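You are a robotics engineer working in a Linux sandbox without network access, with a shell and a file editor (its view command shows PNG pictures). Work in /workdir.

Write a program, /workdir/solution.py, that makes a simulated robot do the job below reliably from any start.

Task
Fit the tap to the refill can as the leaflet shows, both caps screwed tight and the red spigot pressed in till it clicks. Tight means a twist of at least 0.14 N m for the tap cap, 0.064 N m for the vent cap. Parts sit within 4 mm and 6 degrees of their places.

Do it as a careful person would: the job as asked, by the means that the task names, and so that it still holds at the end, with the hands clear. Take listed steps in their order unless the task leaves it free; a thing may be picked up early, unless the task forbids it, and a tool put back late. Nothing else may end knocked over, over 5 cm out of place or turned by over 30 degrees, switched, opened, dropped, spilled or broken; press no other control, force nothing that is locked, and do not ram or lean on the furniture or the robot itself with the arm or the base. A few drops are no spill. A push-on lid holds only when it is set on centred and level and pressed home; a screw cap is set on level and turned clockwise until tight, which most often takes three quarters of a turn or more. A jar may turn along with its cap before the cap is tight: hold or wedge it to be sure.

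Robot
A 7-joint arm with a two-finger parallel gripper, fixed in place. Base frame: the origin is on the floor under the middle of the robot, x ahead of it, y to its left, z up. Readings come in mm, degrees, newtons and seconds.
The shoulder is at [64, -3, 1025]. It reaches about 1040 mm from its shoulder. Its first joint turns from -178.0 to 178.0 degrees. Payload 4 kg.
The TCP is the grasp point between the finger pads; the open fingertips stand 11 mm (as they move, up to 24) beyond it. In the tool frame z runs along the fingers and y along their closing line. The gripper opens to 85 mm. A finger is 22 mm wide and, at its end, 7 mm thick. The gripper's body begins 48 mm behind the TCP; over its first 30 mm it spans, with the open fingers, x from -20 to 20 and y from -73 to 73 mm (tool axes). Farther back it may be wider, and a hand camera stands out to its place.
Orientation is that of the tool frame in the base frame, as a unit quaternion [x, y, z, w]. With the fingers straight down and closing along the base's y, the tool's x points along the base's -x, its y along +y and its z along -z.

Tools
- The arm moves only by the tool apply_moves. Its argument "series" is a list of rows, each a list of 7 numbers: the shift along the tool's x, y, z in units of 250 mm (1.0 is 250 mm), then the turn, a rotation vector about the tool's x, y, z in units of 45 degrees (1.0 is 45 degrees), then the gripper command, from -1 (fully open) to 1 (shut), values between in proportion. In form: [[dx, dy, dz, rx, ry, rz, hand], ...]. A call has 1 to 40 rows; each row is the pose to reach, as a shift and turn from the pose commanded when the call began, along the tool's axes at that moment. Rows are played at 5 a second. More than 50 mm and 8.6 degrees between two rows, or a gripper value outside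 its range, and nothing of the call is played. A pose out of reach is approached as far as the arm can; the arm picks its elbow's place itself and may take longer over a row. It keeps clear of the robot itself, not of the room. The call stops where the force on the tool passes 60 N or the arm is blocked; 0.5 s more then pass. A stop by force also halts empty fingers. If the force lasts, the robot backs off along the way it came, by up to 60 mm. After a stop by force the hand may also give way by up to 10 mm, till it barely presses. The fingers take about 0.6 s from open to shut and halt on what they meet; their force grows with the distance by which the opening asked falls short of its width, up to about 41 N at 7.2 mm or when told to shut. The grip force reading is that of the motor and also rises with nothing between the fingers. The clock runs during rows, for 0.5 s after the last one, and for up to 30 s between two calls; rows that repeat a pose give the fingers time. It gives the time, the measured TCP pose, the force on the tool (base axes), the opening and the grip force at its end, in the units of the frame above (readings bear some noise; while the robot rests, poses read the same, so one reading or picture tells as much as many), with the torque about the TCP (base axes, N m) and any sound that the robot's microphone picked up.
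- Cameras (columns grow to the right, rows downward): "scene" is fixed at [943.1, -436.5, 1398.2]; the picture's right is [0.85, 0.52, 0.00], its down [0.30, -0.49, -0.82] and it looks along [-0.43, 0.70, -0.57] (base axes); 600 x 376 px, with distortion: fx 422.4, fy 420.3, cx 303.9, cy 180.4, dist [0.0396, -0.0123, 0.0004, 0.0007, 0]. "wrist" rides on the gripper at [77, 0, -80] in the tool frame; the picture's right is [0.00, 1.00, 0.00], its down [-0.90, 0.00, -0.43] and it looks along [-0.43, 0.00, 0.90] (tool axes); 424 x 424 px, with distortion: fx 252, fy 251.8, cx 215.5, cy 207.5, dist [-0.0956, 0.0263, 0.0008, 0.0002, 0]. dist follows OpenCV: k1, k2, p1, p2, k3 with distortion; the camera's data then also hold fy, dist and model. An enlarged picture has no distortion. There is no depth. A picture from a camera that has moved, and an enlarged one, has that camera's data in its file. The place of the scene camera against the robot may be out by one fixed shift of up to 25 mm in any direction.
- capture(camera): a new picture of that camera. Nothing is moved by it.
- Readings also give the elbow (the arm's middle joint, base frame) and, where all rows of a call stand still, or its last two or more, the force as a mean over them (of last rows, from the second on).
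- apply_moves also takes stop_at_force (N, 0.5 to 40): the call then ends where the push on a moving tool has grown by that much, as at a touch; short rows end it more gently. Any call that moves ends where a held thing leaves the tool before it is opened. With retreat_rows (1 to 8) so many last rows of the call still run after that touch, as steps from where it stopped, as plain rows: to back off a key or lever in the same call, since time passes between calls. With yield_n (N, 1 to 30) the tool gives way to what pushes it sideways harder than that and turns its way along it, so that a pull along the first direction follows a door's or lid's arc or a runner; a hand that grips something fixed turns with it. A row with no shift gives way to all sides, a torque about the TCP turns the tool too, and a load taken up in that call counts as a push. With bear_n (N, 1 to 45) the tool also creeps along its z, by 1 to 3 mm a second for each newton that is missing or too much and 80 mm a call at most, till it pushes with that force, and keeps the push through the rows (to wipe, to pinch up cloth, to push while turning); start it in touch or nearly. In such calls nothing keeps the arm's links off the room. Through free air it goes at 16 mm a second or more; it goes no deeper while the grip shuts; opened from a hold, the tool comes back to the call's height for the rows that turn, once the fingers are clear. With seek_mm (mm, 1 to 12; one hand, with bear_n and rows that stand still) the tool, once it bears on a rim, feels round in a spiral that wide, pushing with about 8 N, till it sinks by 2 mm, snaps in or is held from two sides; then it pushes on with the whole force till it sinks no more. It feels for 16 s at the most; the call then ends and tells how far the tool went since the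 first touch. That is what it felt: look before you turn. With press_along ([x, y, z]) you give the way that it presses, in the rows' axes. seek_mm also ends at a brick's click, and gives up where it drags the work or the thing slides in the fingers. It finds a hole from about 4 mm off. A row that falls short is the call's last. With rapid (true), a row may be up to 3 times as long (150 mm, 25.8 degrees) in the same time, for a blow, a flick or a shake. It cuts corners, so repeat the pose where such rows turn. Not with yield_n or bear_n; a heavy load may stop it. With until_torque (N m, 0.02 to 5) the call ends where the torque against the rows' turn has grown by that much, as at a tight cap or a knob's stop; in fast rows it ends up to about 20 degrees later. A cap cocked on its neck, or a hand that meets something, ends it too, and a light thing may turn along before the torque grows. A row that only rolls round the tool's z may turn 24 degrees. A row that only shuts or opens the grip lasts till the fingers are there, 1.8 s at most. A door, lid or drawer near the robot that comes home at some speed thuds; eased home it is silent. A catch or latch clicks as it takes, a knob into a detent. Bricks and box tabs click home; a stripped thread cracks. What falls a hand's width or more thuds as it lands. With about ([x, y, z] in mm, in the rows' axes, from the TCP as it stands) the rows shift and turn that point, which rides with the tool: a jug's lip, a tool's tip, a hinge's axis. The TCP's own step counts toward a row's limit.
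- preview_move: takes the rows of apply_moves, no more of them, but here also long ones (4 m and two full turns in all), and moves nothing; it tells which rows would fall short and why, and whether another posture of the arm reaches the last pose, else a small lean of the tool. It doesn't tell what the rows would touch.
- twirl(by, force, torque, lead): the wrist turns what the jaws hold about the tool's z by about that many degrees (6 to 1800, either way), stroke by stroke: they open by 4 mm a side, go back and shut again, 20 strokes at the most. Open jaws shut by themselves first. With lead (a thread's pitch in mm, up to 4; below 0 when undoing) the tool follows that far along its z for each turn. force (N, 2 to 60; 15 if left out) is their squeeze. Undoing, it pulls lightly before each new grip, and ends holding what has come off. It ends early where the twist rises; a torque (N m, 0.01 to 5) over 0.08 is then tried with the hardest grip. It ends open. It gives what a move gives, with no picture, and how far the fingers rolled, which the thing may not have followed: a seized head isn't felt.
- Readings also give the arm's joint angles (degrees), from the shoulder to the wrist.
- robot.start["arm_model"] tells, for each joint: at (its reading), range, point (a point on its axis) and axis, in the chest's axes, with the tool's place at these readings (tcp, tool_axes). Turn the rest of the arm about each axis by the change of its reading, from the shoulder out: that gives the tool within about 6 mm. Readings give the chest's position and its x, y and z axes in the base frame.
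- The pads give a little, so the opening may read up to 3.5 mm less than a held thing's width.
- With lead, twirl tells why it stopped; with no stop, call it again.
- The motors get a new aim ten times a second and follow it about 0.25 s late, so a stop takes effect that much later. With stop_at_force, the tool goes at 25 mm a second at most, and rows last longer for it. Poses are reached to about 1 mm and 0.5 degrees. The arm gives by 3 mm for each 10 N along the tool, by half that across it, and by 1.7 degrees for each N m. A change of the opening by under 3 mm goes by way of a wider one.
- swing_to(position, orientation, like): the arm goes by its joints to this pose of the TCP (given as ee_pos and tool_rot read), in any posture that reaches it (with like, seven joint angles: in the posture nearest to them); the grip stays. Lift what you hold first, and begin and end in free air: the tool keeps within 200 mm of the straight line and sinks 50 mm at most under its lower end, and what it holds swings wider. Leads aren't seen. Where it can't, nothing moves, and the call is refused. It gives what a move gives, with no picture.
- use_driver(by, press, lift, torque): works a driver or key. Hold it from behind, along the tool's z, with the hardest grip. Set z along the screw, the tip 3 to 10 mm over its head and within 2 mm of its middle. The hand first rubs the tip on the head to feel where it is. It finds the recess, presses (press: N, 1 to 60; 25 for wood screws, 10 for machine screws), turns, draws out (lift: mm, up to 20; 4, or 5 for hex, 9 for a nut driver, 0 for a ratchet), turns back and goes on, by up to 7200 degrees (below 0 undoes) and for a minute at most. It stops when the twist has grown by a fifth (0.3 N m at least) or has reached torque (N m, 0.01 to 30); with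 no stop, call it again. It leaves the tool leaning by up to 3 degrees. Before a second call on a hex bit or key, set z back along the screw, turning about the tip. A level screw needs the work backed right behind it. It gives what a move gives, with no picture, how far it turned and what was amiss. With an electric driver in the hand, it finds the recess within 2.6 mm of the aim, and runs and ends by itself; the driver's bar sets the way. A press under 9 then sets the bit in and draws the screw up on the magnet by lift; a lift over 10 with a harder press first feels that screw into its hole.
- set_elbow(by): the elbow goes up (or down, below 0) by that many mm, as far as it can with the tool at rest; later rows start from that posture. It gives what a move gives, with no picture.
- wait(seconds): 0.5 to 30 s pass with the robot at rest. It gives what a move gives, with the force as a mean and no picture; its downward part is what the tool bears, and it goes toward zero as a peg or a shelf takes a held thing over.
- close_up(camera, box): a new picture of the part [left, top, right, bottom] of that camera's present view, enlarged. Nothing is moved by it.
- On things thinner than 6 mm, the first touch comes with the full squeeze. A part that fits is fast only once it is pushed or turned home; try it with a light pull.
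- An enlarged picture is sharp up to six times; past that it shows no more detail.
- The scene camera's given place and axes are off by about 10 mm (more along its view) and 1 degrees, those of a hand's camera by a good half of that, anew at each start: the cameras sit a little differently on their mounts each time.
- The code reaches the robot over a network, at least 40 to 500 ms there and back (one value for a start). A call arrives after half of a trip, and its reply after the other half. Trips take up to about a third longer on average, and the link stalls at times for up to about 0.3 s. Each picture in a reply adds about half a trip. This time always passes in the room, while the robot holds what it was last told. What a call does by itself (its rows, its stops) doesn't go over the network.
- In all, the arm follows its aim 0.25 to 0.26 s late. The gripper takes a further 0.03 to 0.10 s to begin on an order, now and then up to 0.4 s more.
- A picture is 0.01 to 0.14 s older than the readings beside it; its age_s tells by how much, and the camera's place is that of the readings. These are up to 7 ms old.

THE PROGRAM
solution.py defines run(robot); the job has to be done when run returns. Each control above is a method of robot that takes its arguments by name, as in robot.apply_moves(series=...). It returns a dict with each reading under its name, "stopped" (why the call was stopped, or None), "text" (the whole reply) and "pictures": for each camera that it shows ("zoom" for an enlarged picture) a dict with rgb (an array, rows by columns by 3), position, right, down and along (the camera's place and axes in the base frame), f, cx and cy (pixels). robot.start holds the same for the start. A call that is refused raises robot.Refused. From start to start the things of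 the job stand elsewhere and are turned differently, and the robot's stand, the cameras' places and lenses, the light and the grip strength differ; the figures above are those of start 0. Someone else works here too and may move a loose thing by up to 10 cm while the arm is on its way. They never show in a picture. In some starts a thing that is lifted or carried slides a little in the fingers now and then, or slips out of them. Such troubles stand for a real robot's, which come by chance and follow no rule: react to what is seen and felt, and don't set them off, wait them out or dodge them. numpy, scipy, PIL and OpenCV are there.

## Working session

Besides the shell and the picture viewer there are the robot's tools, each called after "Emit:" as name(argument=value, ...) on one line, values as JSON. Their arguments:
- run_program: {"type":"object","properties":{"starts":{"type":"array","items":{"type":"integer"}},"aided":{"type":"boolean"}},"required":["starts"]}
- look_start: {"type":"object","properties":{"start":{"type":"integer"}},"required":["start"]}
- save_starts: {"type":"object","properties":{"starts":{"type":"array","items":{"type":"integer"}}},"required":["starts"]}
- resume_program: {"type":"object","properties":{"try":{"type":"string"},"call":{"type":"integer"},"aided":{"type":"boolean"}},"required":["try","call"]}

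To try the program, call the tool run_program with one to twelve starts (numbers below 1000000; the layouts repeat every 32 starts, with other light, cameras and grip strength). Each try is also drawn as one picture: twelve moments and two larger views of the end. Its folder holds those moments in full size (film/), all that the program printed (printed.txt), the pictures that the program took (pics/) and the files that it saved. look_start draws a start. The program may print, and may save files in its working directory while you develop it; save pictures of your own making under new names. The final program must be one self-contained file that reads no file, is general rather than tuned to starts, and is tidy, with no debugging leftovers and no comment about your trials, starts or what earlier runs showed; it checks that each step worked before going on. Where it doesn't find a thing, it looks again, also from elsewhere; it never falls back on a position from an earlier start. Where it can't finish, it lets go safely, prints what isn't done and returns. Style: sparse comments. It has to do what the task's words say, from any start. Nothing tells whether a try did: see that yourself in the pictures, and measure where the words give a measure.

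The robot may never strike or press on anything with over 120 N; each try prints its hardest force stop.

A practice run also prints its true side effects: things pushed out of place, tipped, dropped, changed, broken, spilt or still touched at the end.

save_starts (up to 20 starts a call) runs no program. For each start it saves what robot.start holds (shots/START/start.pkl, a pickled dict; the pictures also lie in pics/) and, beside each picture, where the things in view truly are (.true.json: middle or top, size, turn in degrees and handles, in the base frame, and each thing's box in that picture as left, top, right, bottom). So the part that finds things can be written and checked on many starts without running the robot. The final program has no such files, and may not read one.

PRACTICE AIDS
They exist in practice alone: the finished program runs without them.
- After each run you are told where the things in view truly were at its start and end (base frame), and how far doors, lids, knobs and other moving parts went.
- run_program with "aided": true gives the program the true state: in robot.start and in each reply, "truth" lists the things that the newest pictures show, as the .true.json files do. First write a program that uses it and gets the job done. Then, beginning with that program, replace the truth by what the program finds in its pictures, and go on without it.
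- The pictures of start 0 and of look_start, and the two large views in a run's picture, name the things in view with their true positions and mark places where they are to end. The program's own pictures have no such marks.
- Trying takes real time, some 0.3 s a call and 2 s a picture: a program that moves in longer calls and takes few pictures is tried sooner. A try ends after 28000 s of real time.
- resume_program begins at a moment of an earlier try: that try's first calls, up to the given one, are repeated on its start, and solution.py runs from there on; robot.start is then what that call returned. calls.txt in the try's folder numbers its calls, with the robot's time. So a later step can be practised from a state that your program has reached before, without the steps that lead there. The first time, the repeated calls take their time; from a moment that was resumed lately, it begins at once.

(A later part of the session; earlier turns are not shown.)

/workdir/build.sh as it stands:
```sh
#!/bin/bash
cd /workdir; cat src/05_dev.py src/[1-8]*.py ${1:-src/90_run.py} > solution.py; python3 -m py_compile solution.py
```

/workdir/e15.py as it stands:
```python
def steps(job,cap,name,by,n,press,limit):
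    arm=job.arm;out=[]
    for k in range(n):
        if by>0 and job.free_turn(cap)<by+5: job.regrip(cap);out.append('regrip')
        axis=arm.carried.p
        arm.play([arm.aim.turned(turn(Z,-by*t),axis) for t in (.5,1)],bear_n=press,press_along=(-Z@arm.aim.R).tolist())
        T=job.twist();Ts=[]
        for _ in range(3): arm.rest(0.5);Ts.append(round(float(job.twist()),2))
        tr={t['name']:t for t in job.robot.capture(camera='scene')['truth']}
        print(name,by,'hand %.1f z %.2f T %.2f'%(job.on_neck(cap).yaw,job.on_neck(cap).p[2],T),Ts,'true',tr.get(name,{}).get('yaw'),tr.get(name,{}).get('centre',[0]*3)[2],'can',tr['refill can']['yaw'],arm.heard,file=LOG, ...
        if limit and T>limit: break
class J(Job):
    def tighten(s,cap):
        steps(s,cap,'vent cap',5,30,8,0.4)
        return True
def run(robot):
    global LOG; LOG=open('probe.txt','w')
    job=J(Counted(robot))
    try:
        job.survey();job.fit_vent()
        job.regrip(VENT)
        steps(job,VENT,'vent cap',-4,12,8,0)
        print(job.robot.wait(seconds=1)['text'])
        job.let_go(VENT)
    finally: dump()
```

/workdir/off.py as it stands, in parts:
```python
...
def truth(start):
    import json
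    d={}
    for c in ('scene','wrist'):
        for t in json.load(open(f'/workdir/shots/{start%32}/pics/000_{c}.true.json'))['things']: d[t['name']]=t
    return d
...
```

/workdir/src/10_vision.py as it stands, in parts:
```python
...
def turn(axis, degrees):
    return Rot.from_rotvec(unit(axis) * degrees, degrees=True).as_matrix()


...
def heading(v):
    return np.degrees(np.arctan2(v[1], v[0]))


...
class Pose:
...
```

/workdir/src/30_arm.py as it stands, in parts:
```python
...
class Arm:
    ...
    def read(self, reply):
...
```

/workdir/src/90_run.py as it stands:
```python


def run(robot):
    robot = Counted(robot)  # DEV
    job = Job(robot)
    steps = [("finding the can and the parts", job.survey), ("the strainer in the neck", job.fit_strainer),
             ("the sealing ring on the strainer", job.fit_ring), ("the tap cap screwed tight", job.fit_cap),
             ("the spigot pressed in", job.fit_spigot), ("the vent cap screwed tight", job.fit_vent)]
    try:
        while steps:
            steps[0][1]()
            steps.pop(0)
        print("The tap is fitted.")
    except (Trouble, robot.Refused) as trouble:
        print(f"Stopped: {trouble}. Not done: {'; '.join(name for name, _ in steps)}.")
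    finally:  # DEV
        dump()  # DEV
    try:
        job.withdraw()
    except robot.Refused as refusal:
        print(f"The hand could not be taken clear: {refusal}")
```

View /workdir/runs/021_start3/film.png

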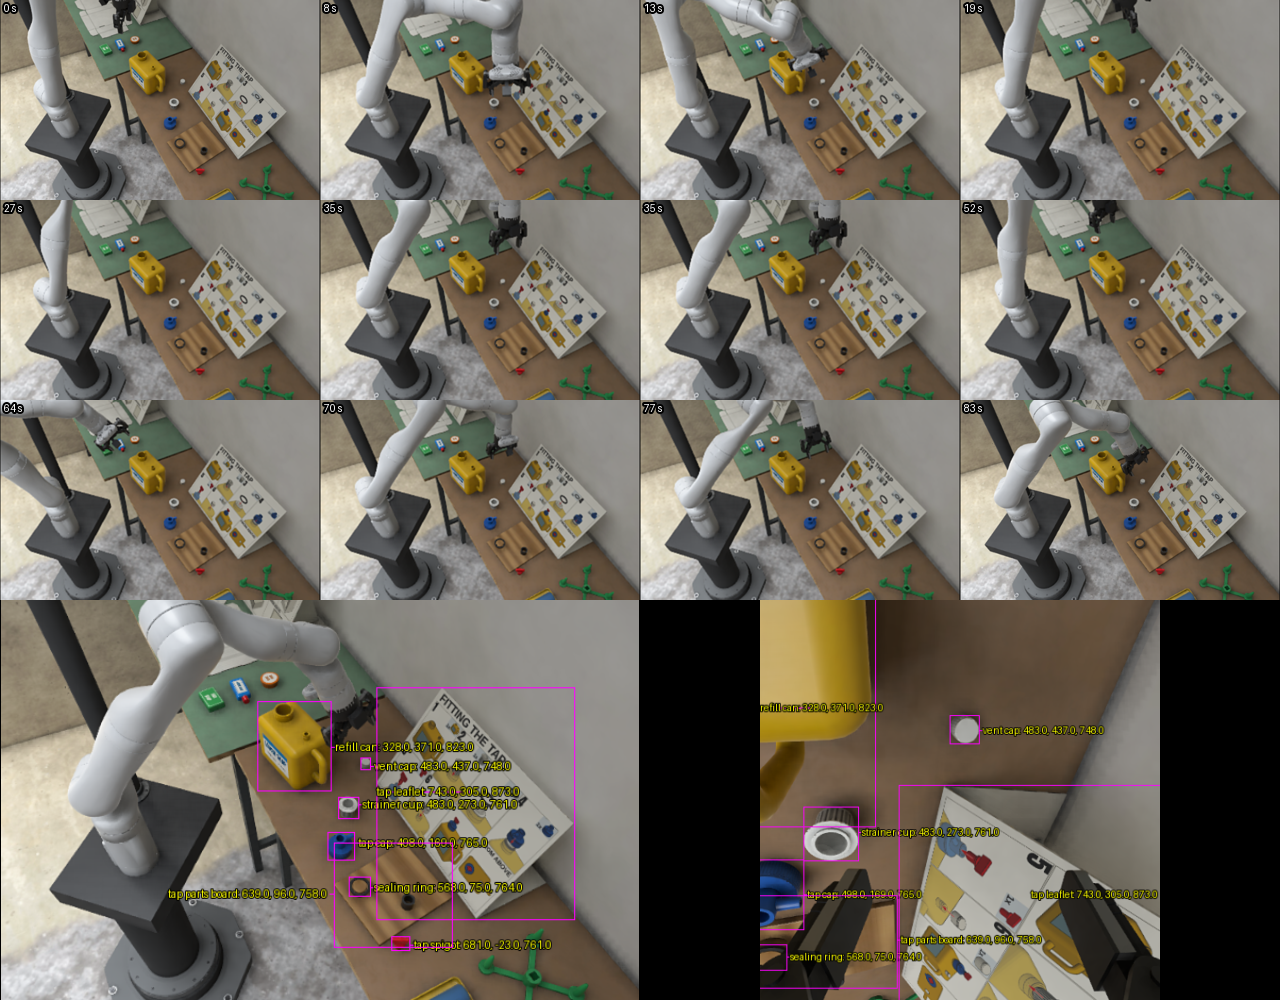

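```bash
cd /workdir && cat src/50_find.py src/40_eyes.py
```

```text
# ---------------------------------------------------------------- finding things

def overlap(model, pose, views):
    """How well the model's outline and the patch of its colour cover each other, 0 to 1."""
    shares = []
    for view in views:
        inside = model.mask(pose, view)
        around = grown(inside, 0.35 * model.radius * view.scale(pose(model.middle))) & ~inside & ~view.blind
        inside &= ~view.blind
        if inside.sum() > 100:
            shade = view.shade(model.colour)
            shares.append(shade[inside].sum() / (inside.sum() + shade[around].sum()))
    return float(np.mean(shares)) if shares else 0.0


def share(model, pose, views):
    """How much of the model's patch in the pictures has its colour, 0 to 1."""
    shades = np.concatenate([view.shade(model.colour)[model.mask(pose, view) & ~view.blind] for view in views])
    return float(shades.mean()) if len(shades) > 100 else 0.0


def find_can(views):
    """The can's pose in wide pictures, or None."""
    rough = guess_can(views)
    if rough is None:
        return None
    normal, right, used = 0.01 * np.eye(3), 0.01 * rough, []
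    for view in views:
        middle, area, whole = largest_blob(view, "yellow")
        if area > 1200:
            ray = unit(view.pose.R @ view.rays(middle))
            across = np.eye(3) - np.outer(ray, ray)
            if np.linalg.norm(across @ (rough - view.pose.p)) < 250:
                weight = 1.0 if whole else 0.1
                normal, right = normal + weight * across, right + weight * across @ view.pose.p
                used.append(view)
    middle = np.linalg.solve(normal, right)
    stages = [(r, True) for r in (35, 35, 30, 25, 20, 15, 15, 10, 10, 8)]
    poses = [fit(CAN, Pose(middle, turn(Z, yaw)).shifted(turn(Z, yaw) @ [-45, 0, -80]), used[:5], stages, UPRIGHT)
             for yaw in range(0, 360, 45)]
    poses += [fit(CAN, max(poses, key=lambda p: overlap(CAN, p, used)) @ Pose((80, 0, 0), turn(Z, 180)), used, stages[5:], UPRIGHT)]
    pose = max(poses, key=lambda p: overlap(CAN, p, used))
    pose = fit(CAN, pose, used, [(6, True), (6, True), (4, False), (3, False), (3, False)], UPRIGHT)
    note("can", pose.p, round(pose.yaw, 1), "overlap", round(overlap(CAN, pose, used), 2))  # DEV
    return pose if overlap(CAN, pose, used) > 0.62 else None


def find_leaflet(points, can):
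    """The leaning sheet as a slab with its pose: x along its foot, y up its slope."""
    height = points[:, 2] - can.p[2]
    points = points[(height > 15) & (height < 290) & (np.linalg.norm(points - can.p, axis=1) < 750)]
    points = points[np.min([s.gap(can.local(points)) for s in CAN.solids], axis=0) > 10]
    if len(points) < 20:
        return None
    rng, best = np.random.default_rng(0), np.zeros(len(points), bool)
    for a, b, c in points[rng.integers(len(points), size=(1500, 3))]:
        normal = np.cross(b - a, c - a)
        if np.linalg.norm(normal) > 1000 and 0.2 < abs(unit(normal)[2]) < 0.85:
            on = np.abs((points - a) @ unit(normal)) < 4
            best = on if on.sum() > best.sum() else best
    if best.sum() < 20:
        return None
    middle = points[best].mean(0)
    normal = np.linalg.svd(points[best] - middle, full_matrices=False)[2][2]
    normal *= np.sign(normal[2])
    along = unit(np.cross(Z, normal))
    up = np.cross(normal, along)
    pose = Pose(middle - up * (middle[2] - can.p[2]) / up[2], np.array([along, up, normal]).T)
    spread = pose.local(points[best])[:, 0]
    left, right = np.percentile(spread[np.abs(spread - np.median(spread)) < 400], (0.5, 99.5))
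    half = max(215, 420 - (right - left) / 2 + 5)
    note("leaflet", best.sum(), pose([(left + right) / 2, 0, 0]), round(heading(along), 1), round(angle(up, Z), 1), round(right - left), round(half))  # DEV
    return Model("white", [box((-half, half), (0, 335), (-160, 2))]), pose.shifted(along * (left + right) / 2)


class Plan:
    """The table seen from above, put together from wide pictures."""
    CELL = 2.5

    def __init__(self, views, room):
        self.views, self.table, self.can = views, room.table, room.things[CAN]
        steps = np.arange(-700, 700, self.CELL)
        self.xy = np.stack(np.meshgrid(steps, steps), -1) + self.can.p[:2]
        self.on_can = CAN.solids[0].gap(self.can.local(self.points(70))) < 0
        self.weights = {}

    def points(self, height):
        return np.dstack([self.xy, np.full(self.xy.shape[:2], self.table + height)])

    def warp(self, view, image, height):
        lens = np.array([[view.f, 0, view.centre[0]], [0, view.f, view.centre[1]], [0, 0, 1]])
        origin = np.r_[self.xy[0, 0], self.table + height] - view.pose.p
        matrix = lens @ view.pose.R.T @ np.array([X * self.CELL, Y * self.CELL, origin]).T
        return cv2.warpPerspective(image.astype(np.float32), matrix, self.xy.shape[:2],
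                                   flags=cv2.INTER_LINEAR | cv2.WARP_INVERSE_MAP)

    def mosaic(self, image, height):
        """What the pictures show at each cell at that height; near and steep pictures count most."""
        if height not in self.weights:
            self.weights[height] = []
            for view in self.views:
                drop = view.pose.p[2] - self.table - height
                far = ((self.xy - view.pose.p[:2]) ** 2).sum(2).astype(np.float32) + drop ** 2
                seen = ~view.blind & ~(CAN.mask(self.can, view) & (height < CAN_TOP))
                steep = (far < 3 * drop ** 2) * (drop * 450 / far) ** 2
                self.weights[height].append(steep * (self.warp(view, seen, height) > 0.99))
        weights = self.weights[height]
        return (sum(self.warp(v, image(v), height) * w for v, w in zip(self.views, weights))
                / (sum(weights) + 0.03)).astype(np.float32)

    def coloured(self, colour, height):
        return self.mosaic(lambda view: view.shade(colour), height)

    def band(self, inner, outer):
        steps = np.arange(-np.ceil(outer / self.CELL), np.ceil(outer / self.CELL) + 1) * self.CELL
        radius = np.hypot(*np.meshgrid(steps, steps))
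        return ((radius >= inner) & (radius <= outer)).astype(np.uint8)

    def mean(self, image, inner, outer):
        kernel = self.band(inner, outer)
        return cv2.filter2D(image, -1, kernel / kernel.sum())

    def candidates(self, part, count=3):
        """The likeliest places of a part's middle, on the table or on the can, best first."""
        inside, outside, heights = {
            STRAINER: ((0, 20), [(36, 46)], (26, 36)), RING: ((18, 22), [(0, 11), (30, 38)], (4, 14, 24)),
            CAP: ((0, 22), [(42, 52)], (26,)), SPIGOT: ((0, 9), [(26, 34)], (12, 30)),
            VENT: ((0, 9), [(21, 28)], (14, 24))}[part]
        found = []
        for height in (*heights, CAN_TOP + heights[0]):
            shade = self.coloured(part.colour, height)
            shade = cv2.morphologyEx(shade, cv2.MORPH_TOPHAT, self.band(0, part.radius + 16))
            ground = self.mean(self.coloured("wood" if height < CAN_TOP else "yellow", height), *outside[-1])
            score = self.mean(shade, *inside) - 0.8 * np.max([self.mean(shade, *b) for b in outside], axis=0)
            score *= ramp(ground, 0.1, 0.4) * (self.on_can == (height > CAN_TOP))
            peaks = (score > 0.15) & (score == cv2.dilate(score, np.ones((15, 15), np.uint8)))
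            found += [(score[i, j], np.r_[self.xy[i, j], self.table + height]) for i, j in np.argwhere(peaks)]
        kept = []
        for score, point in sorted(found, key=lambda f: -f[0]):
            if all(np.linalg.norm(point - other) > 35 for other in kept[:count]) and len(kept) < count:
                kept.append(point)
                note("  candidate", part.name, round(float(score), 2), point)  # DEV
        return kept

    def board(self):
        """The pose of the parts board, which is yellower than the table, or None."""
        wood = self.coloured("wood", BOARD_TOP) * (1 - self.coloured("yellow", BOARD_TOP)) > 0.7
        tint = self.mosaic(lambda v: (v.smooth[..., 0] - v.smooth[..., 2]) / (v.smooth[..., [0, 2]].sum(2) + 8), BOARD_TOP)
        if wood.sum() < 5000:
            return None
        tan = ((ramp(tint - np.median(tint[wood]), 0.02, 0.07) - 0.5) * wood).astype(np.float32)
        black = self.mean(self.coloured("black", 28), 0, 12)
        best = 0, None
        for yaw in range(0, 180, 4):
            kernel = np.zeros((121, 121), np.float32)
            corners = np.array([(-85, -100, 0), (85, -100, 0), (85, 100, 0), (-85, 100, 0)]) @ turn(Z, yaw).T
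            cv2.fillConvexPoly(kernel, np.round(corners[:, :2] / self.CELL + 60).astype(np.int32), 1)
            score = cv2.filter2D(tan, -1, kernel / kernel.sum())
            if score.max() > best[0]:
                best = score.max(), Pose([*self.xy.reshape(-1, 2)[score.argmax()], self.table], turn(Z, yaw))
        if best[0] < 0.15:
            return None
        pose = fit(Model("wood", [BOARD.solids[0].points]), best[1], self.views, [(r, False) for r in (7, 5, 4, 3)], UPRIGHT[[0, 1, 3]])

        def holder(pose):
            j, i = np.round((pose(HOLDER)[:2] - self.xy[0, 0]) / self.CELL).astype(int).clip(0, len(black) - 1)
            return black[i, j]

        note("  board", round(float(best[0]), 2), pose.p, round(pose.yaw, 1))  # DEV
        return max((pose, pose.turned(turn(Z, 180))), key=holder)

    def clutter(self, colour):
        """Points on the things of that colour that stand about."""
        shades = {view: cv2.dilate(view.shade(colour), np.ones((2, 2), np.uint8)) for view in self.views}
        return np.vstack([self.points(h)[::2, ::2][self.mosaic(shades.get, h)[::2, ::2] > 0.7] for h in (14, 24, 36, 50, 65)])

    def spots(self):
        """Points with bare table all round them."""
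        wood = self.coloured("wood", 0) * (1 - self.coloured("yellow", 0))
        return self.points(0)[::8, ::8][self.mean(wood, 0, 50)[::8, ::8] > 0.93]


def rating(part, pose, views):
    return support(part, pose, views) + 0.5 * overlap(part, pose, views)


def shows(model, pose, views):
    return bool(views) and support(model, pose, views) > 0.45 and share(model, pose, views) > 0.4


def refine(part, pose, views, free=ANY):
    """The pose fitted from a guess that is some millimetres off."""
    coarse = [(min(reach, 4.5) if part is RING else reach, True) for reach, _ in COARSE]
    tries = [fit(part, pose, views, coarse + FINE, free), fit(part, pose, views, [(4, False), (3, False)] + FINE, free)]
    return max(tries, key=lambda p: rating(part, p, views))


def hollow_up(pose, views):
    """Whether the vent cap's opening, which shows dark within its rim, is at the end taken for its top."""
    evidence = 0.0
    for view in views:
        facing = unit(view.pose.p - pose(VENT.middle)) @ pose.axis
        if abs(facing) > 0.25:
            z = VENT.height if facing > 0 else 0
            inner, rim = (view.sample(view.smooth[..., 1].copy(), view.project(pose(points))[None])[0] for points in (
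                np.vstack([circle(r, z, n=16) for r in (3, 5.5, 8)]), circle(10.6, z)))
            evidence += facing * (1 - np.percentile(inner, 25) / np.median(rim) - 0.1)
            note("    hollow", round(facing, 2), round(1 - np.percentile(inner, 25) / np.median(rim), 2))  # DEV
    return evidence > 0


def recognise(part, middle, views):
    """The part's pose near that point, whichever way it lies, or None."""
    def tries(axes, free):
        for axis, yaw in itertools.product(axes, range(0, part.period or 1, 45)):
            R = shortest_turn(Z, axis) @ turn(Z, yaw)
            pose = Pose(middle - R @ part.middle, R)
            if part is not RING:
                pose = fit(part, pose, views, [(14, True)] * 3, SLIDE)
            pose = fit(part, refine(part, pose, views, free), views, FINE)
            yield rating(part, pose, views), pose

    best = max(tries([Z], UPRIGHT), key=lambda t: t[0])
    if best[0] < 1.1:
        middle = best[1](part.middle) if best[0] > 0.6 else middle
        axes = [Z, *circle(0.5, 0.87, n=4)] + ([] if part is RING else [-Z, *circle(1, 0, n=8)])
        best = max([(best[0] + 0.02, best[1]), *tries(axes, ANY)], key=lambda t: t[0])
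    pose = best[1]
    if part is VENT and hollow_up(pose, views) or part is RING and pose.tilt > 90:
        pose = fit(part, pose.turned(turn(pose.R[:, 0], 180), pose(part.middle)), views, FINE)
    mark(views, part, pose)  # DEV
    note("  recognise", part.name, pose(part.middle), "tilt", round(pose.tilt, 1), "yaw", round(pose.yaw), "sup", round(support(part, pose, views), 2), "ov", round(overlap(part, pose, views), 2), "sh", round(share(part, pose, views), 2))  # DEV
    return pose if shows(part, pose, views) and rating(part, pose, views) > 0.85 else None


# ---------------------------------------------------------------- looking

def grown(mask, pixels):
    return cv2.distanceTransform((~mask).astype(np.uint8), cv2.DIST_L2, 3) <= pixels


def largest_blob(view, colour):
    """The middle and area of the largest patch of that colour, and whether all of it is in view."""
    count, labels, stats, middles = cv2.connectedComponentsWithStats((view.shade(colour) > 0.5).astype(np.uint8))
    if count < 2:
        return None, 0, False
    k = 1 + stats[1:, cv2.CC_STAT_AREA].argmax()
    rim = grown(labels == k, 3)
    whole = not (rim & view.blind).any() and not rim[[0, -1]].any() and not rim[:, [0, -1]].any()
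    return middles[k], stats[k, cv2.CC_STAT_AREA], whole


def guess_can(views):
    """Roughly where the can is, from the size of the largest yellow patch."""
    best = None
    for view in views:
        middle, area, _ = largest_blob(view, "yellow")
        size = np.sqrt(area) / view.f
        if size > 0.07 and (best is None or size > best[0]):
            best = size, view.pose(view.rays(middle) * 165 / size)


class Eyes:
    """The hand camera."""
    SIGHT = unit(np.array([0, -0.28, 1]))

    def __init__(self, robot, arm, room):
        self.robot, self.arm, self.room = robot, arm, room
        self.lens = robot.start["pictures"]["wrist"]
        self.given = arm.pose.inv() @ View(self.lens).given
        self.mount = Pose()

    def snap(self, point=None, radius=None, at_load=False):
        """A picture of the whole view, or an enlarged one of a ball round a point."""
        rows, columns = self.lens["rgb"].shape[:2]
        corner, side = np.zeros(2), min(rows, columns)
        if radius:
            v = (self.arm.pose @ self.given @ self.mount).local(point)
            xy, depth = v[:2] / max(v[2], 20), max(v[2], 20)
            xy = xy * (1 + self.lens["dist"][0] * min(xy @ xy, 1))
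            side = np.clip(2 * radius * self.lens["f"] / depth, 70, side)
            corner = np.clip(xy * self.lens["f"] + [self.lens["cx"], self.lens["cy"]] - side / 2, 0, [columns - side, rows - side])
        reply = self.robot.close_up(camera="wrist", box=[int(c) for c in (*corner, *(corner + side))])
        view = View(reply["pictures"]["zoom"])
        view.tool = Pose(self.arm.pose.p, view.given.R @ self.given.R.T)
        view.given = view.tool @ self.given
        view.pose = view.given @ self.mount
        hand = Model("black", [*finger_bodies(self.arm.width), lathe((40, -75), (40, -67))])
        margin = 1.3 if self.mount.p.any() else 9
        view.blind = grown(hand.mask(view.tool, view), margin * view.f / 110)
        if self.arm.load and not at_load:
            part, held = self.arm.load
            view.blind |= grown(part.mask(view.tool @ held, view), 4 * view.f / 110)
        keep(_sys._getframe(1).f_code.co_name + "<" + _sys._getframe(2).f_code.co_name, view)  # DEV
        return view

    def viewpoint(self, point, distance, elevations, unlike=(), subject=None):
        """A nearby, clear pose of the tool that looks at the point, from another side than before."""
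        arm, options = self.arm, []
        camera = (self.given @ self.mount).inv()
        for bearing, elevation in itertools.product(range(0, 360, 20), elevations):
            back = turn(Z, bearing) @ turn(Y, -elevation) @ X
            apart = min([angle(back, v.pose.p - point) for v in unlike], default=90)
            for spin in range(0, 360, 30):
                tool = Pose(point + back * distance, turn(back, spin) @ shortest_turn(self.SIGHT, -back)) @ camera
                if arm.reaches(tool, 140, 25):
                    cost = (abs(arm.roll(tool) - arm.joints[6]) / 150 + np.linalg.norm(tool.p - arm.pose.p) / 400
                            + max(0, 42 - apart) / 5 + angle(tool.axis, -Z) / 60)
                    options.append((cost, len(options), tool, back))
        points = arm.points()
        for _, _, tool, back in sorted(options):
            sight = point + back * np.arange(45, distance, 15)[:, None]
            if self.room.gap(tool(points)) > 30 and self.room.gap(sight, [subject], table=False) > 18:
                return tool
        return None

    def look(self, point, radius, count, distance=240, elevations=(55, 65, 75), subject=None, before=()):
        """Enlarged pictures of a place from several sides."""
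        views = []
        for _ in range(count):
            for far, angles in ((distance, elevations), (distance + 70, range(35, 90, 10))):
                tool = self.viewpoint(point, far, angles, [*before, *views], subject)
                if tool:
                    self.arm.travel(tool)
                    views.append(self.snap(point, radius))
                    break
        return views

    def overview(self, bearing, radius, lean, roll, lower=0):
        """A wide picture from high up, at that bearing from the robot."""
        arm, out = self.arm, turn(Z, bearing)
        tool = arm.rolled(arm.shoulder + out @ [radius, 0, 130 - lower], out @ unit(np.array([*lean, -1.0])), roll)
        arm.travel(tool)
        return self.snap()
```

```bash
cd /workdir && cat src/10_vision.py; cat off.py sm.py vm.py
```

```text
"""Fits the tap to the refill can: strainer, sealing ring, tap cap, spigot, vent cap."""
import collections
import functools
import itertools

import cv2
import numpy as np
from scipy.optimize import least_squares
from scipy.spatial import ConvexHull, cKDTree
from scipy.spatial.transform import Rotation as Rot

X, Y, Z = np.eye(3)


class Trouble(Exception):
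    """A step that cannot be finished."""


# ---------------------------------------------------------------- geometry

def unit(v):
    return v / np.linalg.norm(v)


def turn(axis, degrees):
    return Rot.from_rotvec(unit(axis) * degrees, degrees=True).as_matrix()


def angle(a, b):
    return np.degrees(np.arctan2(np.linalg.norm(np.cross(a, b)), a @ b))


def heading(v):
    return np.degrees(np.arctan2(v[1], v[0]))


def wrap(degrees, period=360):
    return (degrees + period / 2) % period - period / 2


def shortest_turn(a, b):
    axis = np.cross(a, b)
    if np.linalg.norm(axis) < 1e-8:
        axis = np.cross(a, X if abs(a[0]) < 0.9 else Y)
    return turn(axis, angle(a, b))


class Pose:
    def __init__(self, p=(0, 0, 0), R=np.eye(3)):
        self.p, self.R = np.array(p, float), np.array(R, float)

    def __call__(self, points):
        return np.asarray(points, float) @ self.R.T + self.p

    def __matmul__(self, other):
        return Pose(self(other.p), self.R @ other.R)

    def local(self, points):
        return (np.asarray(points, float) - self.p) @ self.R

    def inv(self):
        return Pose(-self.p @ self.R, self.R.T)

    def shifted(self, by):
        return Pose(self.p + by, self.R)

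    def turned(self, R, about=None):
        about = self.p if about is None else about
        return Pose(about + R @ (self.p - about), R @ self.R)

    @property
    def axis(self):
        return self.R[:, 2]

    @property
    def tilt(self):
        return angle(self.axis, Z)

    @property
    def yaw(self):
        return heading(shortest_turn(self.axis, Z) @ self.R[:, 0])


def turn_between(a, b):
    return np.degrees(np.arccos(np.clip((np.trace(a.R @ b.R.T) - 1) / 2, -1, 1)))


def spun(pose, yaws=range(0, 360, 15)):
    return [pose @ Pose(R=turn(Z, yaw)) for yaw in yaws]


def circle(r, z, x=0.0, n=48):
    a = np.arange(n) * 2 * np.pi / n
    return np.c_[x + r * np.cos(a), r * np.sin(a), np.full(n, float(z))]


def lathe(*profile, x=0.0):
    return np.vstack([circle(r, z, x) for r, z in profile])


def rounded(corners, r):
    ball = np.vstack([circle(np.cos(e), np.sin(e), n=16) for e in np.radians(np.arange(-90, 91, 22.5))])
    return (np.array(corners, float)[:, None] + r * ball).reshape(-1, 3)


def box(xs, ys, zs):
    return np.array(list(itertools.product(xs, ys, zs)), float)


class Solid:
    """A convex body."""
    SIDES = np.vstack([circle(1, 0, n=16), circle(0.5 ** 0.5, 0.5 ** 0.5, n=8), circle(0.5 ** 0.5, -0.5 ** 0.5, n=8), Z, -Z])

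    def __init__(self, points):
        hull = ConvexHull(points)
        self.points = points[hull.vertices]
        self.planes = np.unique(hull.equations.round(5), axis=0)
        self.extent = (self.points @ self.SIDES.T).max(0)

    def gap(self, points):
        return (points @ self.SIDES.T - self.extent).max(-1)

    def entry(self, eye, points):
        """How far before each point the ray from the eye enters the body; nan where it misses."""
        rays = points - eye
        length = np.linalg.norm(rays, axis=1)
        slope = (rays / length[:, None]) @ self.planes[:, :3].T
        slope[np.abs(slope) < 1e-9] = 1e-9
        t = -(self.planes[:, :3] @ eye + self.planes[:, 3]) / slope
        enter = np.where(slope < 0, t, -np.inf).max(1)
        leave = np.where(slope > 0, t, np.inf).min(1)
        return np.where((enter < leave - 0.3) & (leave > 0), length - enter, np.nan)


class Model:
    """A thing made of convex bodies, with the rims that show as edges on it."""

    def __init__(self, colour, bodies, rims=(), hole=None):
        self.colour, self.hole = colour, hole
        self.solids = [Solid(b) for b in bodies]
        self.rims = list(rims)
        self.points = np.vstack([s.points for s in self.solids])
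        self.radius = np.ptp(self.points, axis=0).max() / 2
        self.span = np.linalg.norm(self.points, axis=1).max()
        self.middle = Z * (self.points[:, 2].min() + self.points[:, 2].max()) / 2

    def outlines(self, pose, view):
        for solid in self.solids:
            uv = view.project(pose(solid.points))
            order = cv2.convexHull(uv.astype(np.float32), returnPoints=False)[:, 0]
            yield solid.points[order], uv[order]

    def mask(self, pose, view):
        mask = np.zeros(view.rgb.shape[:2], np.uint8)
        patches = [(uv, 1) for _, uv in self.outlines(pose, view)]
        if self.hole is not None:
            patches.append((view.project(pose(self.hole)), 0))
        for uv, value in patches:
            cv2.fillConvexPoly(mask, np.round(np.clip(uv, -9000, 9000) * 8).astype(np.int32), value, shift=3)
        return mask > 0

    def edges(self, pose, view, spacing, rims):
        """Visible edge samples: model points, outward picture normals, and whether on the silhouette."""
        loops = list(self.outlines(pose, view))
        if rims:
            loops += [(rim, view.project(pose(rim))) for rim in self.rims]
        points, normals, owner = [], [], []
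        for k, (loop, uv) in enumerate(loops):
            step = np.roll(uv, -1, 0) - uv
            length = np.linalg.norm(step, axis=1) + 1e-9
            run = np.r_[0, np.cumsum(length)]
            at = np.arange(0, run[-1], max(spacing, run[-1] / 150))
            i = np.searchsorted(run, at, "right") - 1
            t = ((at - run[i]) / length[i])[:, None]
            points.append(loop[i] * (1 - t) + loop[(i + 1) % len(loop)] * t)
            normals.append(step[i] @ [[0, -1], [1, 0]] / length[i, None])
            owner.append(np.full(len(i), k))
        points, normals, owner = np.vstack(points), np.vstack(normals), np.concatenate(owner)
        eye = pose.local(view.pose.p)
        hidden, outer = np.zeros(len(points), bool), owner < len(self.solids)
        for k, solid in enumerate(self.solids):
            depth = np.where(owner == k, np.nan, solid.entry(eye, points))
            hidden |= depth > 0.6
            outer &= np.isnan(depth)
        keep = ~hidden if rims else outer
        return points[keep], normals[keep], outer[keep]


# ---------------------------------------------------------------- pictures

def ramp(value, low, high):
    return np.clip((value - low) / (high - low), 0, 1)


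class View:
    """A pinhole picture with its camera's pose; blind marks pixels that tell nothing."""

    def __init__(self, picture):
        self.rgb, self.f = picture["rgb"], picture["f"]
        self.centre = np.array([picture["cx"], picture["cy"]]) - 0.5
        axes = np.array([picture["right"], picture["down"], picture["along"]]).T
        self.pose = self.given = Pose(picture["position"], Rot.from_matrix(axes).as_matrix())
        self.smooth = cv2.GaussianBlur(self.rgb.astype(np.float32), (0, 0), 0.9)
        self.blind = np.zeros(self.rgb.shape[:2], bool)
        self.shades = {}

    def project(self, points):
        v = self.pose.local(points)
        return self.f * v[..., :2] / np.maximum(v[..., 2:], 1.0) + self.centre

    def rays(self, uv):
        uv = np.asarray(uv, float)
        return np.concatenate([(uv - self.centre) / self.f, np.ones_like(uv[..., :1])], -1)

    def scale(self, point):
        """Pixels for each mm at that point."""
        return self.f / max(self.pose.local(point)[2], 20.0)

    def sample(self, image, uv, outside=0.0):
        uv = np.asarray(uv, np.float32)
        return cv2.remap(image, uv[..., 0], uv[..., 1], cv2.INTER_LINEAR,
                         borderMode=cv2.BORDER_CONSTANT, borderValue=(outside,) * 3)

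    def sees(self, uv):
        return self.sample(self.blind.astype(np.float32), uv, 1.0) < 0.01

    def shade(self, colour):
        """How much each pixel looks like that colour, 0 to 1."""
        if colour not in self.shades:
            r, g, b = np.moveaxis(self.smooth + 4, 2, 0)
            grey = ramp(b / r, 0.66, 0.80) * ramp(r / b, 0.66, 0.8) * ramp(r / g, 0.75, 0.88)
            self.shades[colour] = {
                "blue": lambda: ramp(b / r, 1.2, 1.7) * ramp(b / g, 1.15, 1.4),
                "red": lambda: ramp(r / np.maximum(g, b), 1.8, 2.5),
                "yellow": lambda: ramp(b / g, 0.52, 0.40) * ramp(g / r, 0.55, 0.66) * ramp(g / r, 1.1, 0.98),
                "green": lambda: ramp(g / r, 1.3, 1.7) * ramp(g / b, 1.1, 1.3),
                "wood": lambda: ramp(b / r, 0.76, 0.68) * ramp(g / r, 0.92, 0.86) * ramp(g / r, 0.5, 0.58),
                "white": lambda: grey * ramp(g, 25, 50),
                "black": lambda: ramp(b / r, 0.45, 0.65) * ramp(np.maximum(r, b) / np.median(r[~self.blind]), 0.85, 0.6),
            }[colour]().astype(np.float32)
        return self.shades[colour]


def match(model, pose, view, reach, by_colour):
    """Finds, for each edge sample, how far along its normal the picture shows that edge."""
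    scale = view.scale(pose(model.middle))
    points, normals, outer = model.edges(pose, view, 14 if by_colour else 7, not by_colour)
    if not len(points):
        return None
    uv = view.project(pose(points))
    half = max(reach * scale, 2.5)
    n = int(min(np.ceil(half), 14))
    offsets = np.arange(-n - 1, n + 2) * half / n
    lines = uv[:, None] + normals[:, None] * offsets[:, None]
    seen = view.sees(lines).all(1)
    if by_colour:
        odds = view.sample(view.shade(model.colour), lines) - 0.5
        gain = np.cumsum(odds, 1) - odds / 2
        value = gain[:, 1:-1] - 0.08 * np.abs(np.arange(-n, n + 1))
        best = value.argmax(1)
        strength = np.where(best == 2 * n, 0.15, np.where(best == 0, 0.4, 1.0))
        shift = offsets[1:-1][best]
    else:
        along = normals[:, None] @ [[0, 1], [-1, 0]]
        colours = sum(view.sample(view.smooth, lines + along * k) for k in (-2, 0, 2)) / 3
        slope = np.linalg.norm(np.gradient(np.sqrt(colours + 8), axis=1), axis=2) * n / half
        inner = slope[:, 1:-1]
        peak = (inner >= slope[:, :-2]) & (inner >= slope[:, 2:])
        best = (np.sqrt(inner) * peak * np.exp(-(offsets[1:-1] / half) ** 2)).argmax(1)
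        rows = np.arange(len(best))
        a, b, c = (slope[rows, best + k] for k in range(3))
        shift = offsets[1:-1][best] + np.clip((a - c) / (2 * np.minimum(a - 2 * b + c, -1e-6)), -1, 1) * half / n
        strength = ramp(b, 0.04, 0.25) * peak[rows, best]
    return dict(view=view, points=points[seen], normals=normals[seen], outer=outer[seen], scale=scale,
                target=(uv + normals * shift[:, None])[seen], miss=shift[seen] / scale, strength=strength[seen])


ANY, UPRIGHT, SLIDE = np.eye(6), np.eye(6)[[0, 1, 2, 5]], np.eye(6)[:3]
COARSE = [(r, True) for r in (12, 12, 12, 8, 8, 6, 6, 4, 4, 3)]
FINE = [(r, False) for r in (2.5, 2, 1.5, 1, 1, 0.7, 0.7)]


def fit(model, pose, views, stages, free=ANY):
    """Moves the pose, along the free rows of shift and turn, till its edges lie on the pictures' edges."""
    for reach, by_colour in stages:
        found = [m for m in (match(model, pose, v, reach, by_colour) for v in views) if m and len(m["miss"])]
        if not found:
            break
        middle, slopes = pose(model.middle), []
        for m in found:
            view, world = m["view"], pose(m["points"])
            v = view.pose.local(world)
            pull = np.c_[m["normals"], -(m["normals"] * v[:, :2]).sum(1) / v[:, 2]] * view.f / v[:, 2:]
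            pull = pull @ view.pose.R.T / m["scale"]
            slopes.append(np.c_[pull, np.cross(world - middle, pull) / model.radius] @ free.T)
        J = np.vstack(slopes)
        miss, strength = (np.concatenate([m[k] for m in found]) for k in ("miss", "strength"))
        step = np.zeros(len(free))
        for width in (1.0, 0.5, 0.25):
            weight = strength / (1 + ((miss - J @ step) / (width * reach)) ** 2)
            step = np.linalg.solve(J.T @ (J * weight[:, None]) + 0.15 * np.eye(len(free)), J.T @ (weight * miss))
        step = step @ free
        pose = pose.turned(Rot.from_rotvec(step[3:] / model.radius).as_matrix(), middle).shifted(step[:3])
    return pose


def support(model, pose, views, inner=False):
    """The share of the model's silhouette, or of all its edges, that the pictures bear out, 0 to 1."""
    hits = []
    for view in views:
        m = match(model, pose, view, 1.2, False)
        if m:
            near = np.abs(m["miss"]) < max(0.45, 1.0 / m["scale"])
            hits.append((near * ramp(m["strength"], 0, 0.4))[m["outer"] | inner])
    hits = np.concatenate(hits) if hits else []
    return float(np.mean(hits)) if len(hits) >= 10 else 0.0


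def calibrate(views):
    """From features seen in several pictures: the hand camera's place against its given one, and their points."""
    sift = cv2.SIFT_create(contrastThreshold=0.02, enable_precise_upscale=True)
    features = [sift.detectAndCompute(cv2.cvtColor(v.rgb, cv2.COLOR_RGB2GRAY), (~v.blind).astype(np.uint8))
                for v in views]
    pairs = []
    for i, j in itertools.combinations(range(len(views)), 2):
        (ka, da), (kb, db) = features[i], features[j]
        if len(ka) > 1 and len(kb) > 1:
            pairs += [(i, j, *views[i].rays(ka[m.queryIdx].pt), *views[j].rays(kb[m.trainIdx].pt))
                      for m, second in cv2.BFMatcher().knnMatch(da, db, k=2) if m.distance < 0.7 * second.distance]
    if len(pairs) < 200:
        return None, None
    pairs = np.array(pairs)
    i, j, a, b = pairs[:, 0].astype(int), pairs[:, 1].astype(int), pairs[:, 2:5], pairs[:, 5:]
    axes, eyes = np.array([v.given.R for v in views]), np.array([v.given.p for v in views])
    f = np.array([v.f for v in views])

    def mount(x):
        return Pose(x[:3], Rot.from_rotvec(x[3:] / 1000).as_matrix())

    def sights(x):
        R, eye = axes @ mount(x).R, eyes + axes @ x[:3]
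        return R, eye[i], eye[j] - eye[i], np.einsum("nij,nj->ni", R[i], a), np.einsum("nij,nj->ni", R[j], b)

    def misfit(x):
        R, _, base, ra, rb = sights(x)
        la = np.einsum("nji,nj->ni", R[i], np.cross(base, rb))[:, :2] / f[i, None]
        lb = np.einsum("nji,nj->ni", R[j], np.cross(base, ra))[:, :2] / f[j, None]
        return (ra * np.cross(base, rb)).sum(1) / np.sqrt((la ** 2 + lb ** 2).sum(1) + 1e-9)

    x = np.zeros(6)
    for width in (3, 1, 0.3):
        result = least_squares(misfit, x, loss="cauchy", f_scale=width)
        x = result.x
    good = np.abs(misfit(x)) < 1
    note("CAL", len(good), good.sum(), x.round(2), (np.sqrt(np.diag(np.linalg.inv(result.jac.T @ result.jac))) * misfit(x)[good].std()).round(2))  # DEV
    if good.sum() < 150:
        return None, None
    _, eye, base, ra, rb = sights(x)
    across = np.cross(ra, rb)
    depth = (np.cross(base, rb) * across).sum(1) / ((across ** 2).sum(1) + 1e-9)
    good &= (depth > 0) & (np.linalg.norm(across, axis=1) > 0.15)
    return mount(x), (eye + ra * depth[:, None])[good]
# offline helper: exec this, then views(run)
import os,glob,pickle
os.chdir('/tmp')
for f in sorted(glob.glob('/workdir/src/[0-8]*.py')): exec(open(f).read())
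os.chdir('/workdir')
note=print
def views(run,pat=''):
    import re
    out=[]
    for i,l in enumerate(pickle.load(open(glob.glob('/workdir/runs/%03d_start%s/views.pkl'%(int(str(run).split(':')[0]),(str(run)+':*').split(':')[1]))[0],'rb'))):
        if not re.search(pat,l['name']): continue
        p,R=l['given'];v=View(dict(rgb=l['rgb'],f=l['f'],cx=l['centre'][0]+.5,cy=l['centre'][1]+.5,position=p,right=R[:,0],down=R[:,1],along=R[:,2]))
        v.pose=Pose(*l['pose']);H,W=l['rgb'].shape[:2];v.blind=np.unpackbits(l['blind'])[:H*W].reshape(H,W)>0;v.name=l['name'];v.marks=l['marks'];v.i=i;v.t=l['t']
        out.append(v)
    return out
def truth(start):
    import json
    d={}
    for c in ('scene','wrist'):
        for t in json.load(open(f'/workdir/shots/{start%32}/pics/000_{c}.true.json'))['things']: d[t['name']]=t
    return d
def montage(ims,nc,name='/workdir/v/m.png'):
    from PIL import Image
    H=max(i.shape[0] for i in ims);W=max(i.shape[1] for i in ims);M=Image.new('RGB',(W*nc,H*((len(ims)+nc-1)//nc)))
    for j,i in enumerate(ims): M.paste(Image.fromarray(i if i.dtype==np.uint8 else (np.clip(i,0,1)*255).astype(np.uint8)),((j%nc)*W,(j//nc)*H))
    M.save(name)
# sm.py RUN[:START].. : compact anomaly summary
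import sys,glob,re
for a in sys.argv[1:]:
  for d in sorted(glob.glob('runs/%03d_start%s'%(int(a.split(':')[0]),(a+':*').split(':')[1]))):
    out=[];T=[];ncan=0;nre=0
    for l in open(d+'/notes.txt'):
        l=re.sub(r' +',' ',l.strip());t,_,b=l.partition(' ');w=b.split();f=lambda s:[float(x) for x in re.findall(r'-?\d+\.?\d*(?:e-?\d+)?',s)];n=f(b)
        if w[0]=='!!':
            if "'row 1'" in b and 'travel' in b and 'look' in b or "'row 1'" in b and w[1]=="['pick'," or 'torque grew' in b and 'heard' not in b: continue
            if "'row 1'" in b and 'stopped' not in b: continue
            out.append(t+re.sub(r"stopped in |; the comm[^{]*|the force on the tool changed by as much as was asked|['\"]",'',b)[2:110])
        elif w[0]=='recognise' and (n[-3]<0.7 or n[-5]>8): out.append(f'{t}rec {w[1]} tilt {n[-5]} sup {n[-3]} ov {n[-2]}')
        elif w[0]=='pick' and (n[0]>0 or n[2]>3): out.append(f'{t}pick {w[1]} {n[0]:.0f}/{n[2]:.0f}')
        elif w[0]=='hover' and (n[3]<0.6 or n[4]<0.45 or max(map(abs,n[:2]))>1.5): out.append(t+b)
        elif w[0]=='in' and (n[7]<0.6 or max(map(abs,n[:3]))>2.5 or max(map(abs,n[3:6]))>5): out.append(t+b)
        elif w[0]=='target' and (n[4]<0.55 or max(map(abs,n[:3]))>1.6 or abs(n[3])>1.5): out.append(t+b)
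        elif w[0]=='lowered' and (abs(n[2])>4 or 'True' in b): out.append(t+b)
        elif w[0]=='regrip':
            nre+=1
            if n[5]<0.6 or abs(n[3])>1.5: out.append(t+b)
        elif w[0]=='travel' and n[1]<-3: out.append(t+b)
        elif w[0]=='examine': out.append(t+'ex '+w[1][:4]+' %.1f,%.1f,%.1f t%.0f'%tuple(n[:4])+(' y%.0f'%n[4] if w[1] in('tap','spigot') else '')+(' s%.2f'%n[5] if n[5]<0.7 else ''))
        elif w[0]=='rolled':
            if n[1]<4: T.append(n[6])
            elif n[0]<n[1]-6 and 'STOP' not in b: out.append(t+b[:20])
        elif w[0]=='TURNED': out.append(f'TURNED {n[0]:.0f} T{T} regrips {nre}');T=[];nre=0
        elif w[0]=='can' and 'sup' in b and min(n[4:])<0.65: out.append(t+b)
        elif w[0] in('put','centred'): out.append(t+b[:12])
    print(d[5:],t,open(d+'/printed.txt').read().strip()[-200:],'\n  ',' | '.join(out),T or '')
# vm.py RUN regex [cols] [size] [t0 t1]: montage of kept views with fitted outlines -> v/m.png
import pickle,sys,re,glob,numpy as np
from PIL import Image,ImageDraw
nc=int(sys.argv[3]) if len(sys.argv)>3 else 5; S=int(sys.argv[4]) if len(sys.argv)>4 else 300
t0,t1=(float(sys.argv[5]),float(sys.argv[6])) if len(sys.argv)>5 else (0,1e9)
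sel=[]
for r in sys.argv[1].split(','):
    log=pickle.load(open(glob.glob('/workdir/runs/%03d_start%s/views.pkl'%(int(r.split(':')[0]),(r+':*').split(':')[1]))[0],'rb'))
    sel+=[(r,i,l) for i,l in enumerate(log) if re.search(sys.argv[2],l['name']) and t0<=l['t']<=t1]
M=Image.new('RGB',(S*nc,S*((len(sel)+nc-1)//nc)))
for j,(r,i,l) in enumerate(sel):
    rgb=l['rgb'].copy();H,W=rgb.shape[:2];b=np.unpackbits(l['blind'])[:H*W].reshape(H,W)>0
    rgb[b]=rgb[b]*0.8+[0,25,40]
    k=S/W;im=Image.fromarray(rgb).resize((S,int(H*k)),Image.LANCZOS);d=ImageDraw.Draw(im)
    for dots in l['dots'][-2:]:
        for x,y in dots: d.point(((x+.5)*k,(y+.5)*k),fill=(0,255,0))
    d.text((3,3),f"{r}:{i} {l['name']} t{l['t']:.0f}",fill=(255,0,255));M.paste(im,((j%nc)*S,(j//nc)*S))
M.save('/workdir/v/m.png')
```

```bash
cd /workdir && ls shots; python3 - <<'E'
exec(open('/workdir/off.py').read())
for s in range(16):
    try: t=truth(s)
    except Exception as e: print(s,e);continue
    c=t['refill can'];P=Pose(c['centre'],turn(Z,c['yaw']))
    b=lambda n:(round(heading(np.array(t[n]['centre'])-[60,0,0])),round(np.hypot(*(np.array(t[n]['centre'])[:2]-[60,0])))) if n in t else None
    print(s,'can',b('refill can'),c['yaw'],'leaf',b('tap leaflet'),t.get('tap leaflet',{}).get('yaw'),t.get('tap leaflet',{}).get('size'),'board',b('tap parts board'),[b(n) for n in ('strainer cup','sealing ring','tap cap','tap spigot','vent cap')])
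E
python3 vm.py 21:3 overview 4 400
```

```text
0
1
10
11
12
13
14
15
2
3
4
5
6
7
8
9
0 can (42, 593) -178.0 leaf None None None board (3, 677) [(22, 629), (3, 604), (-7, 606), (21, 525), (-2, 681)]
1 can (49, 638) 58.0 leaf None None None board None [(35, 665), (16, 631), (29, 589), (10, 724), (35, 530)]
2 can (50, 662) 131.0 leaf None None None board None [(32, 692), (15, 637), (38, 515), (29, 591), (6, 818)]
3 can (54, 458) -36.0 leaf None None None board None [(33, 503), (8, 514), (21, 469), (-2, 621), (46, 608)]
4 can (57, 670) 22.0 leaf None None None board None [(28, 555), (14, 633), (44, 627), (32, 664), (26, 655)]
5 can (40, 517) -3.0 leaf None None None board (6, 639) [(-6, 687), (6, 566), (4, 781), (20, 616), (25, 571)]
6 can (48, 649) -9.0 leaf None None None board None [(14, 783), (25, 641), (33, 748), (19, 596), (14, 693)]
7 can (48, 677) -124.0 leaf None None None board None [(36, 524), (18, 609), (32, 702), (13, 663), (6, 694)]
8 can (52, 673) -88.0 leaf None None None board None [(34, 587), (20, 604), (35, 697), (12, 679), (5, 715)]
9 can (56, 599) -32.0 leaf None None None board None [(13, 668), (27, 529), (40, 609), (30, 666), (23, 471)]
10 can (47, 489) 145.0 leaf None None None board None [(27, 508), (12, 541), (47, 652), (22, 454), (27, 619)]
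11 can (58, 650) 31.0 leaf None None None board None [(39, 642), (24, 593), (15, 796), (9, 657), (24, 784)]
12 can (59, 513) 165.0 leaf None None None board (16, 583) [(37, 441), (16, 509), (35, 553), (15, 437), (26, 646)]
13 can (49, 456) 17.0 leaf (28, 732) -45.0 [420.0, 193.0, 265.0] board None [(28, 405), (14, 472), (18, 618), (2, 573), (30, 478)]
14 can (54, 566) 2.0 leaf None None None board None [(37, 497), (19, 549), (17, 718), (35, 666), (34, 568)]
15 can (23, 615) -136.0 leaf (21, 865) -45.0 [420.0, 193.0, 265.0] board (10, 709) [(4, 743), (10, 636), (14, 691), (-3, 718), (3, 609)]
```

View /workdir/v/m.png

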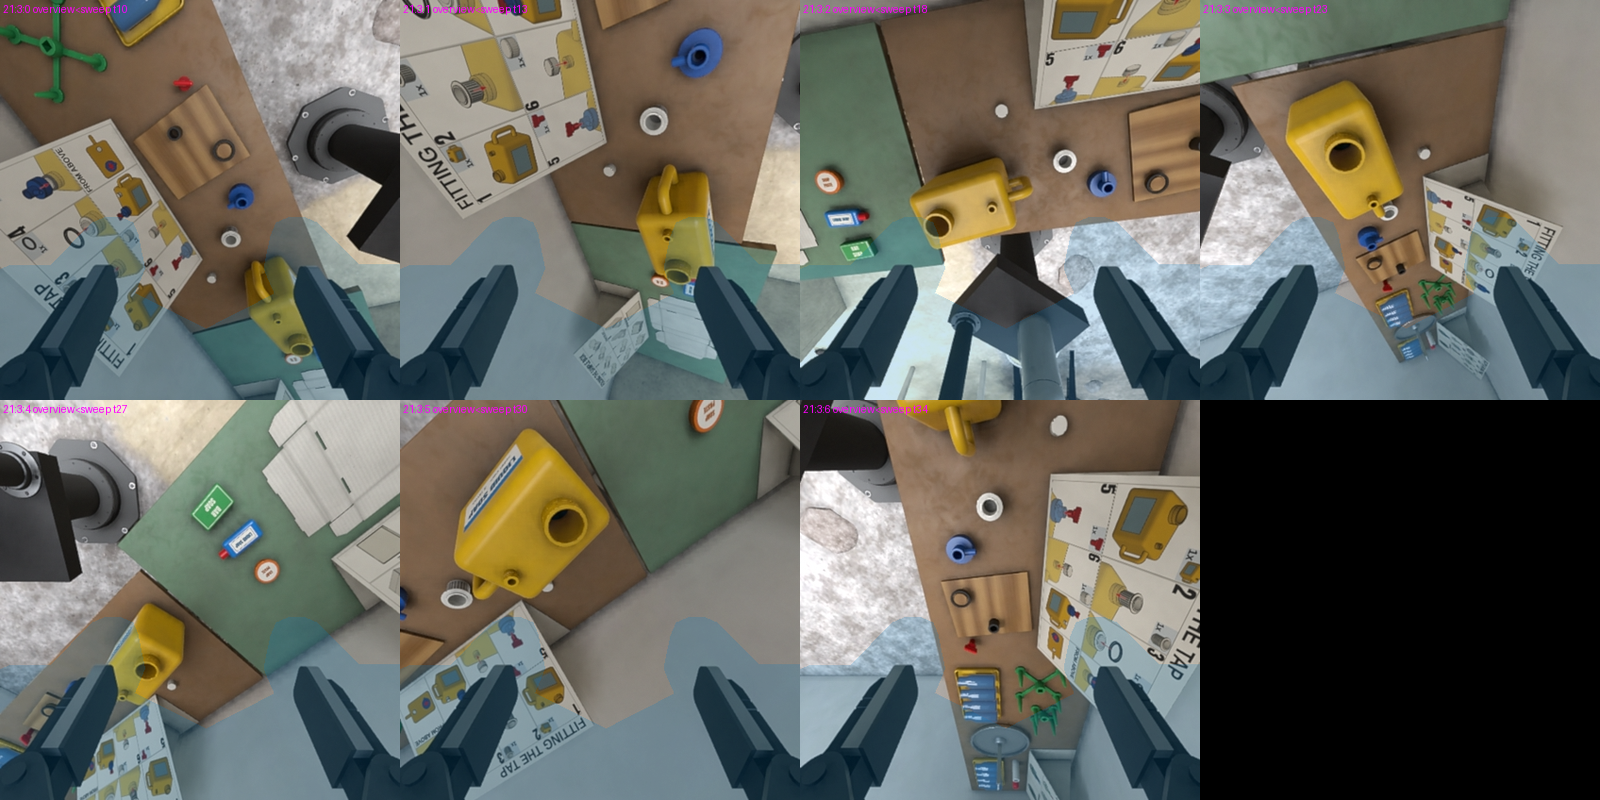

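```bash
cd /workdir
./build.sh e15.py
```

```text
(no output)
```

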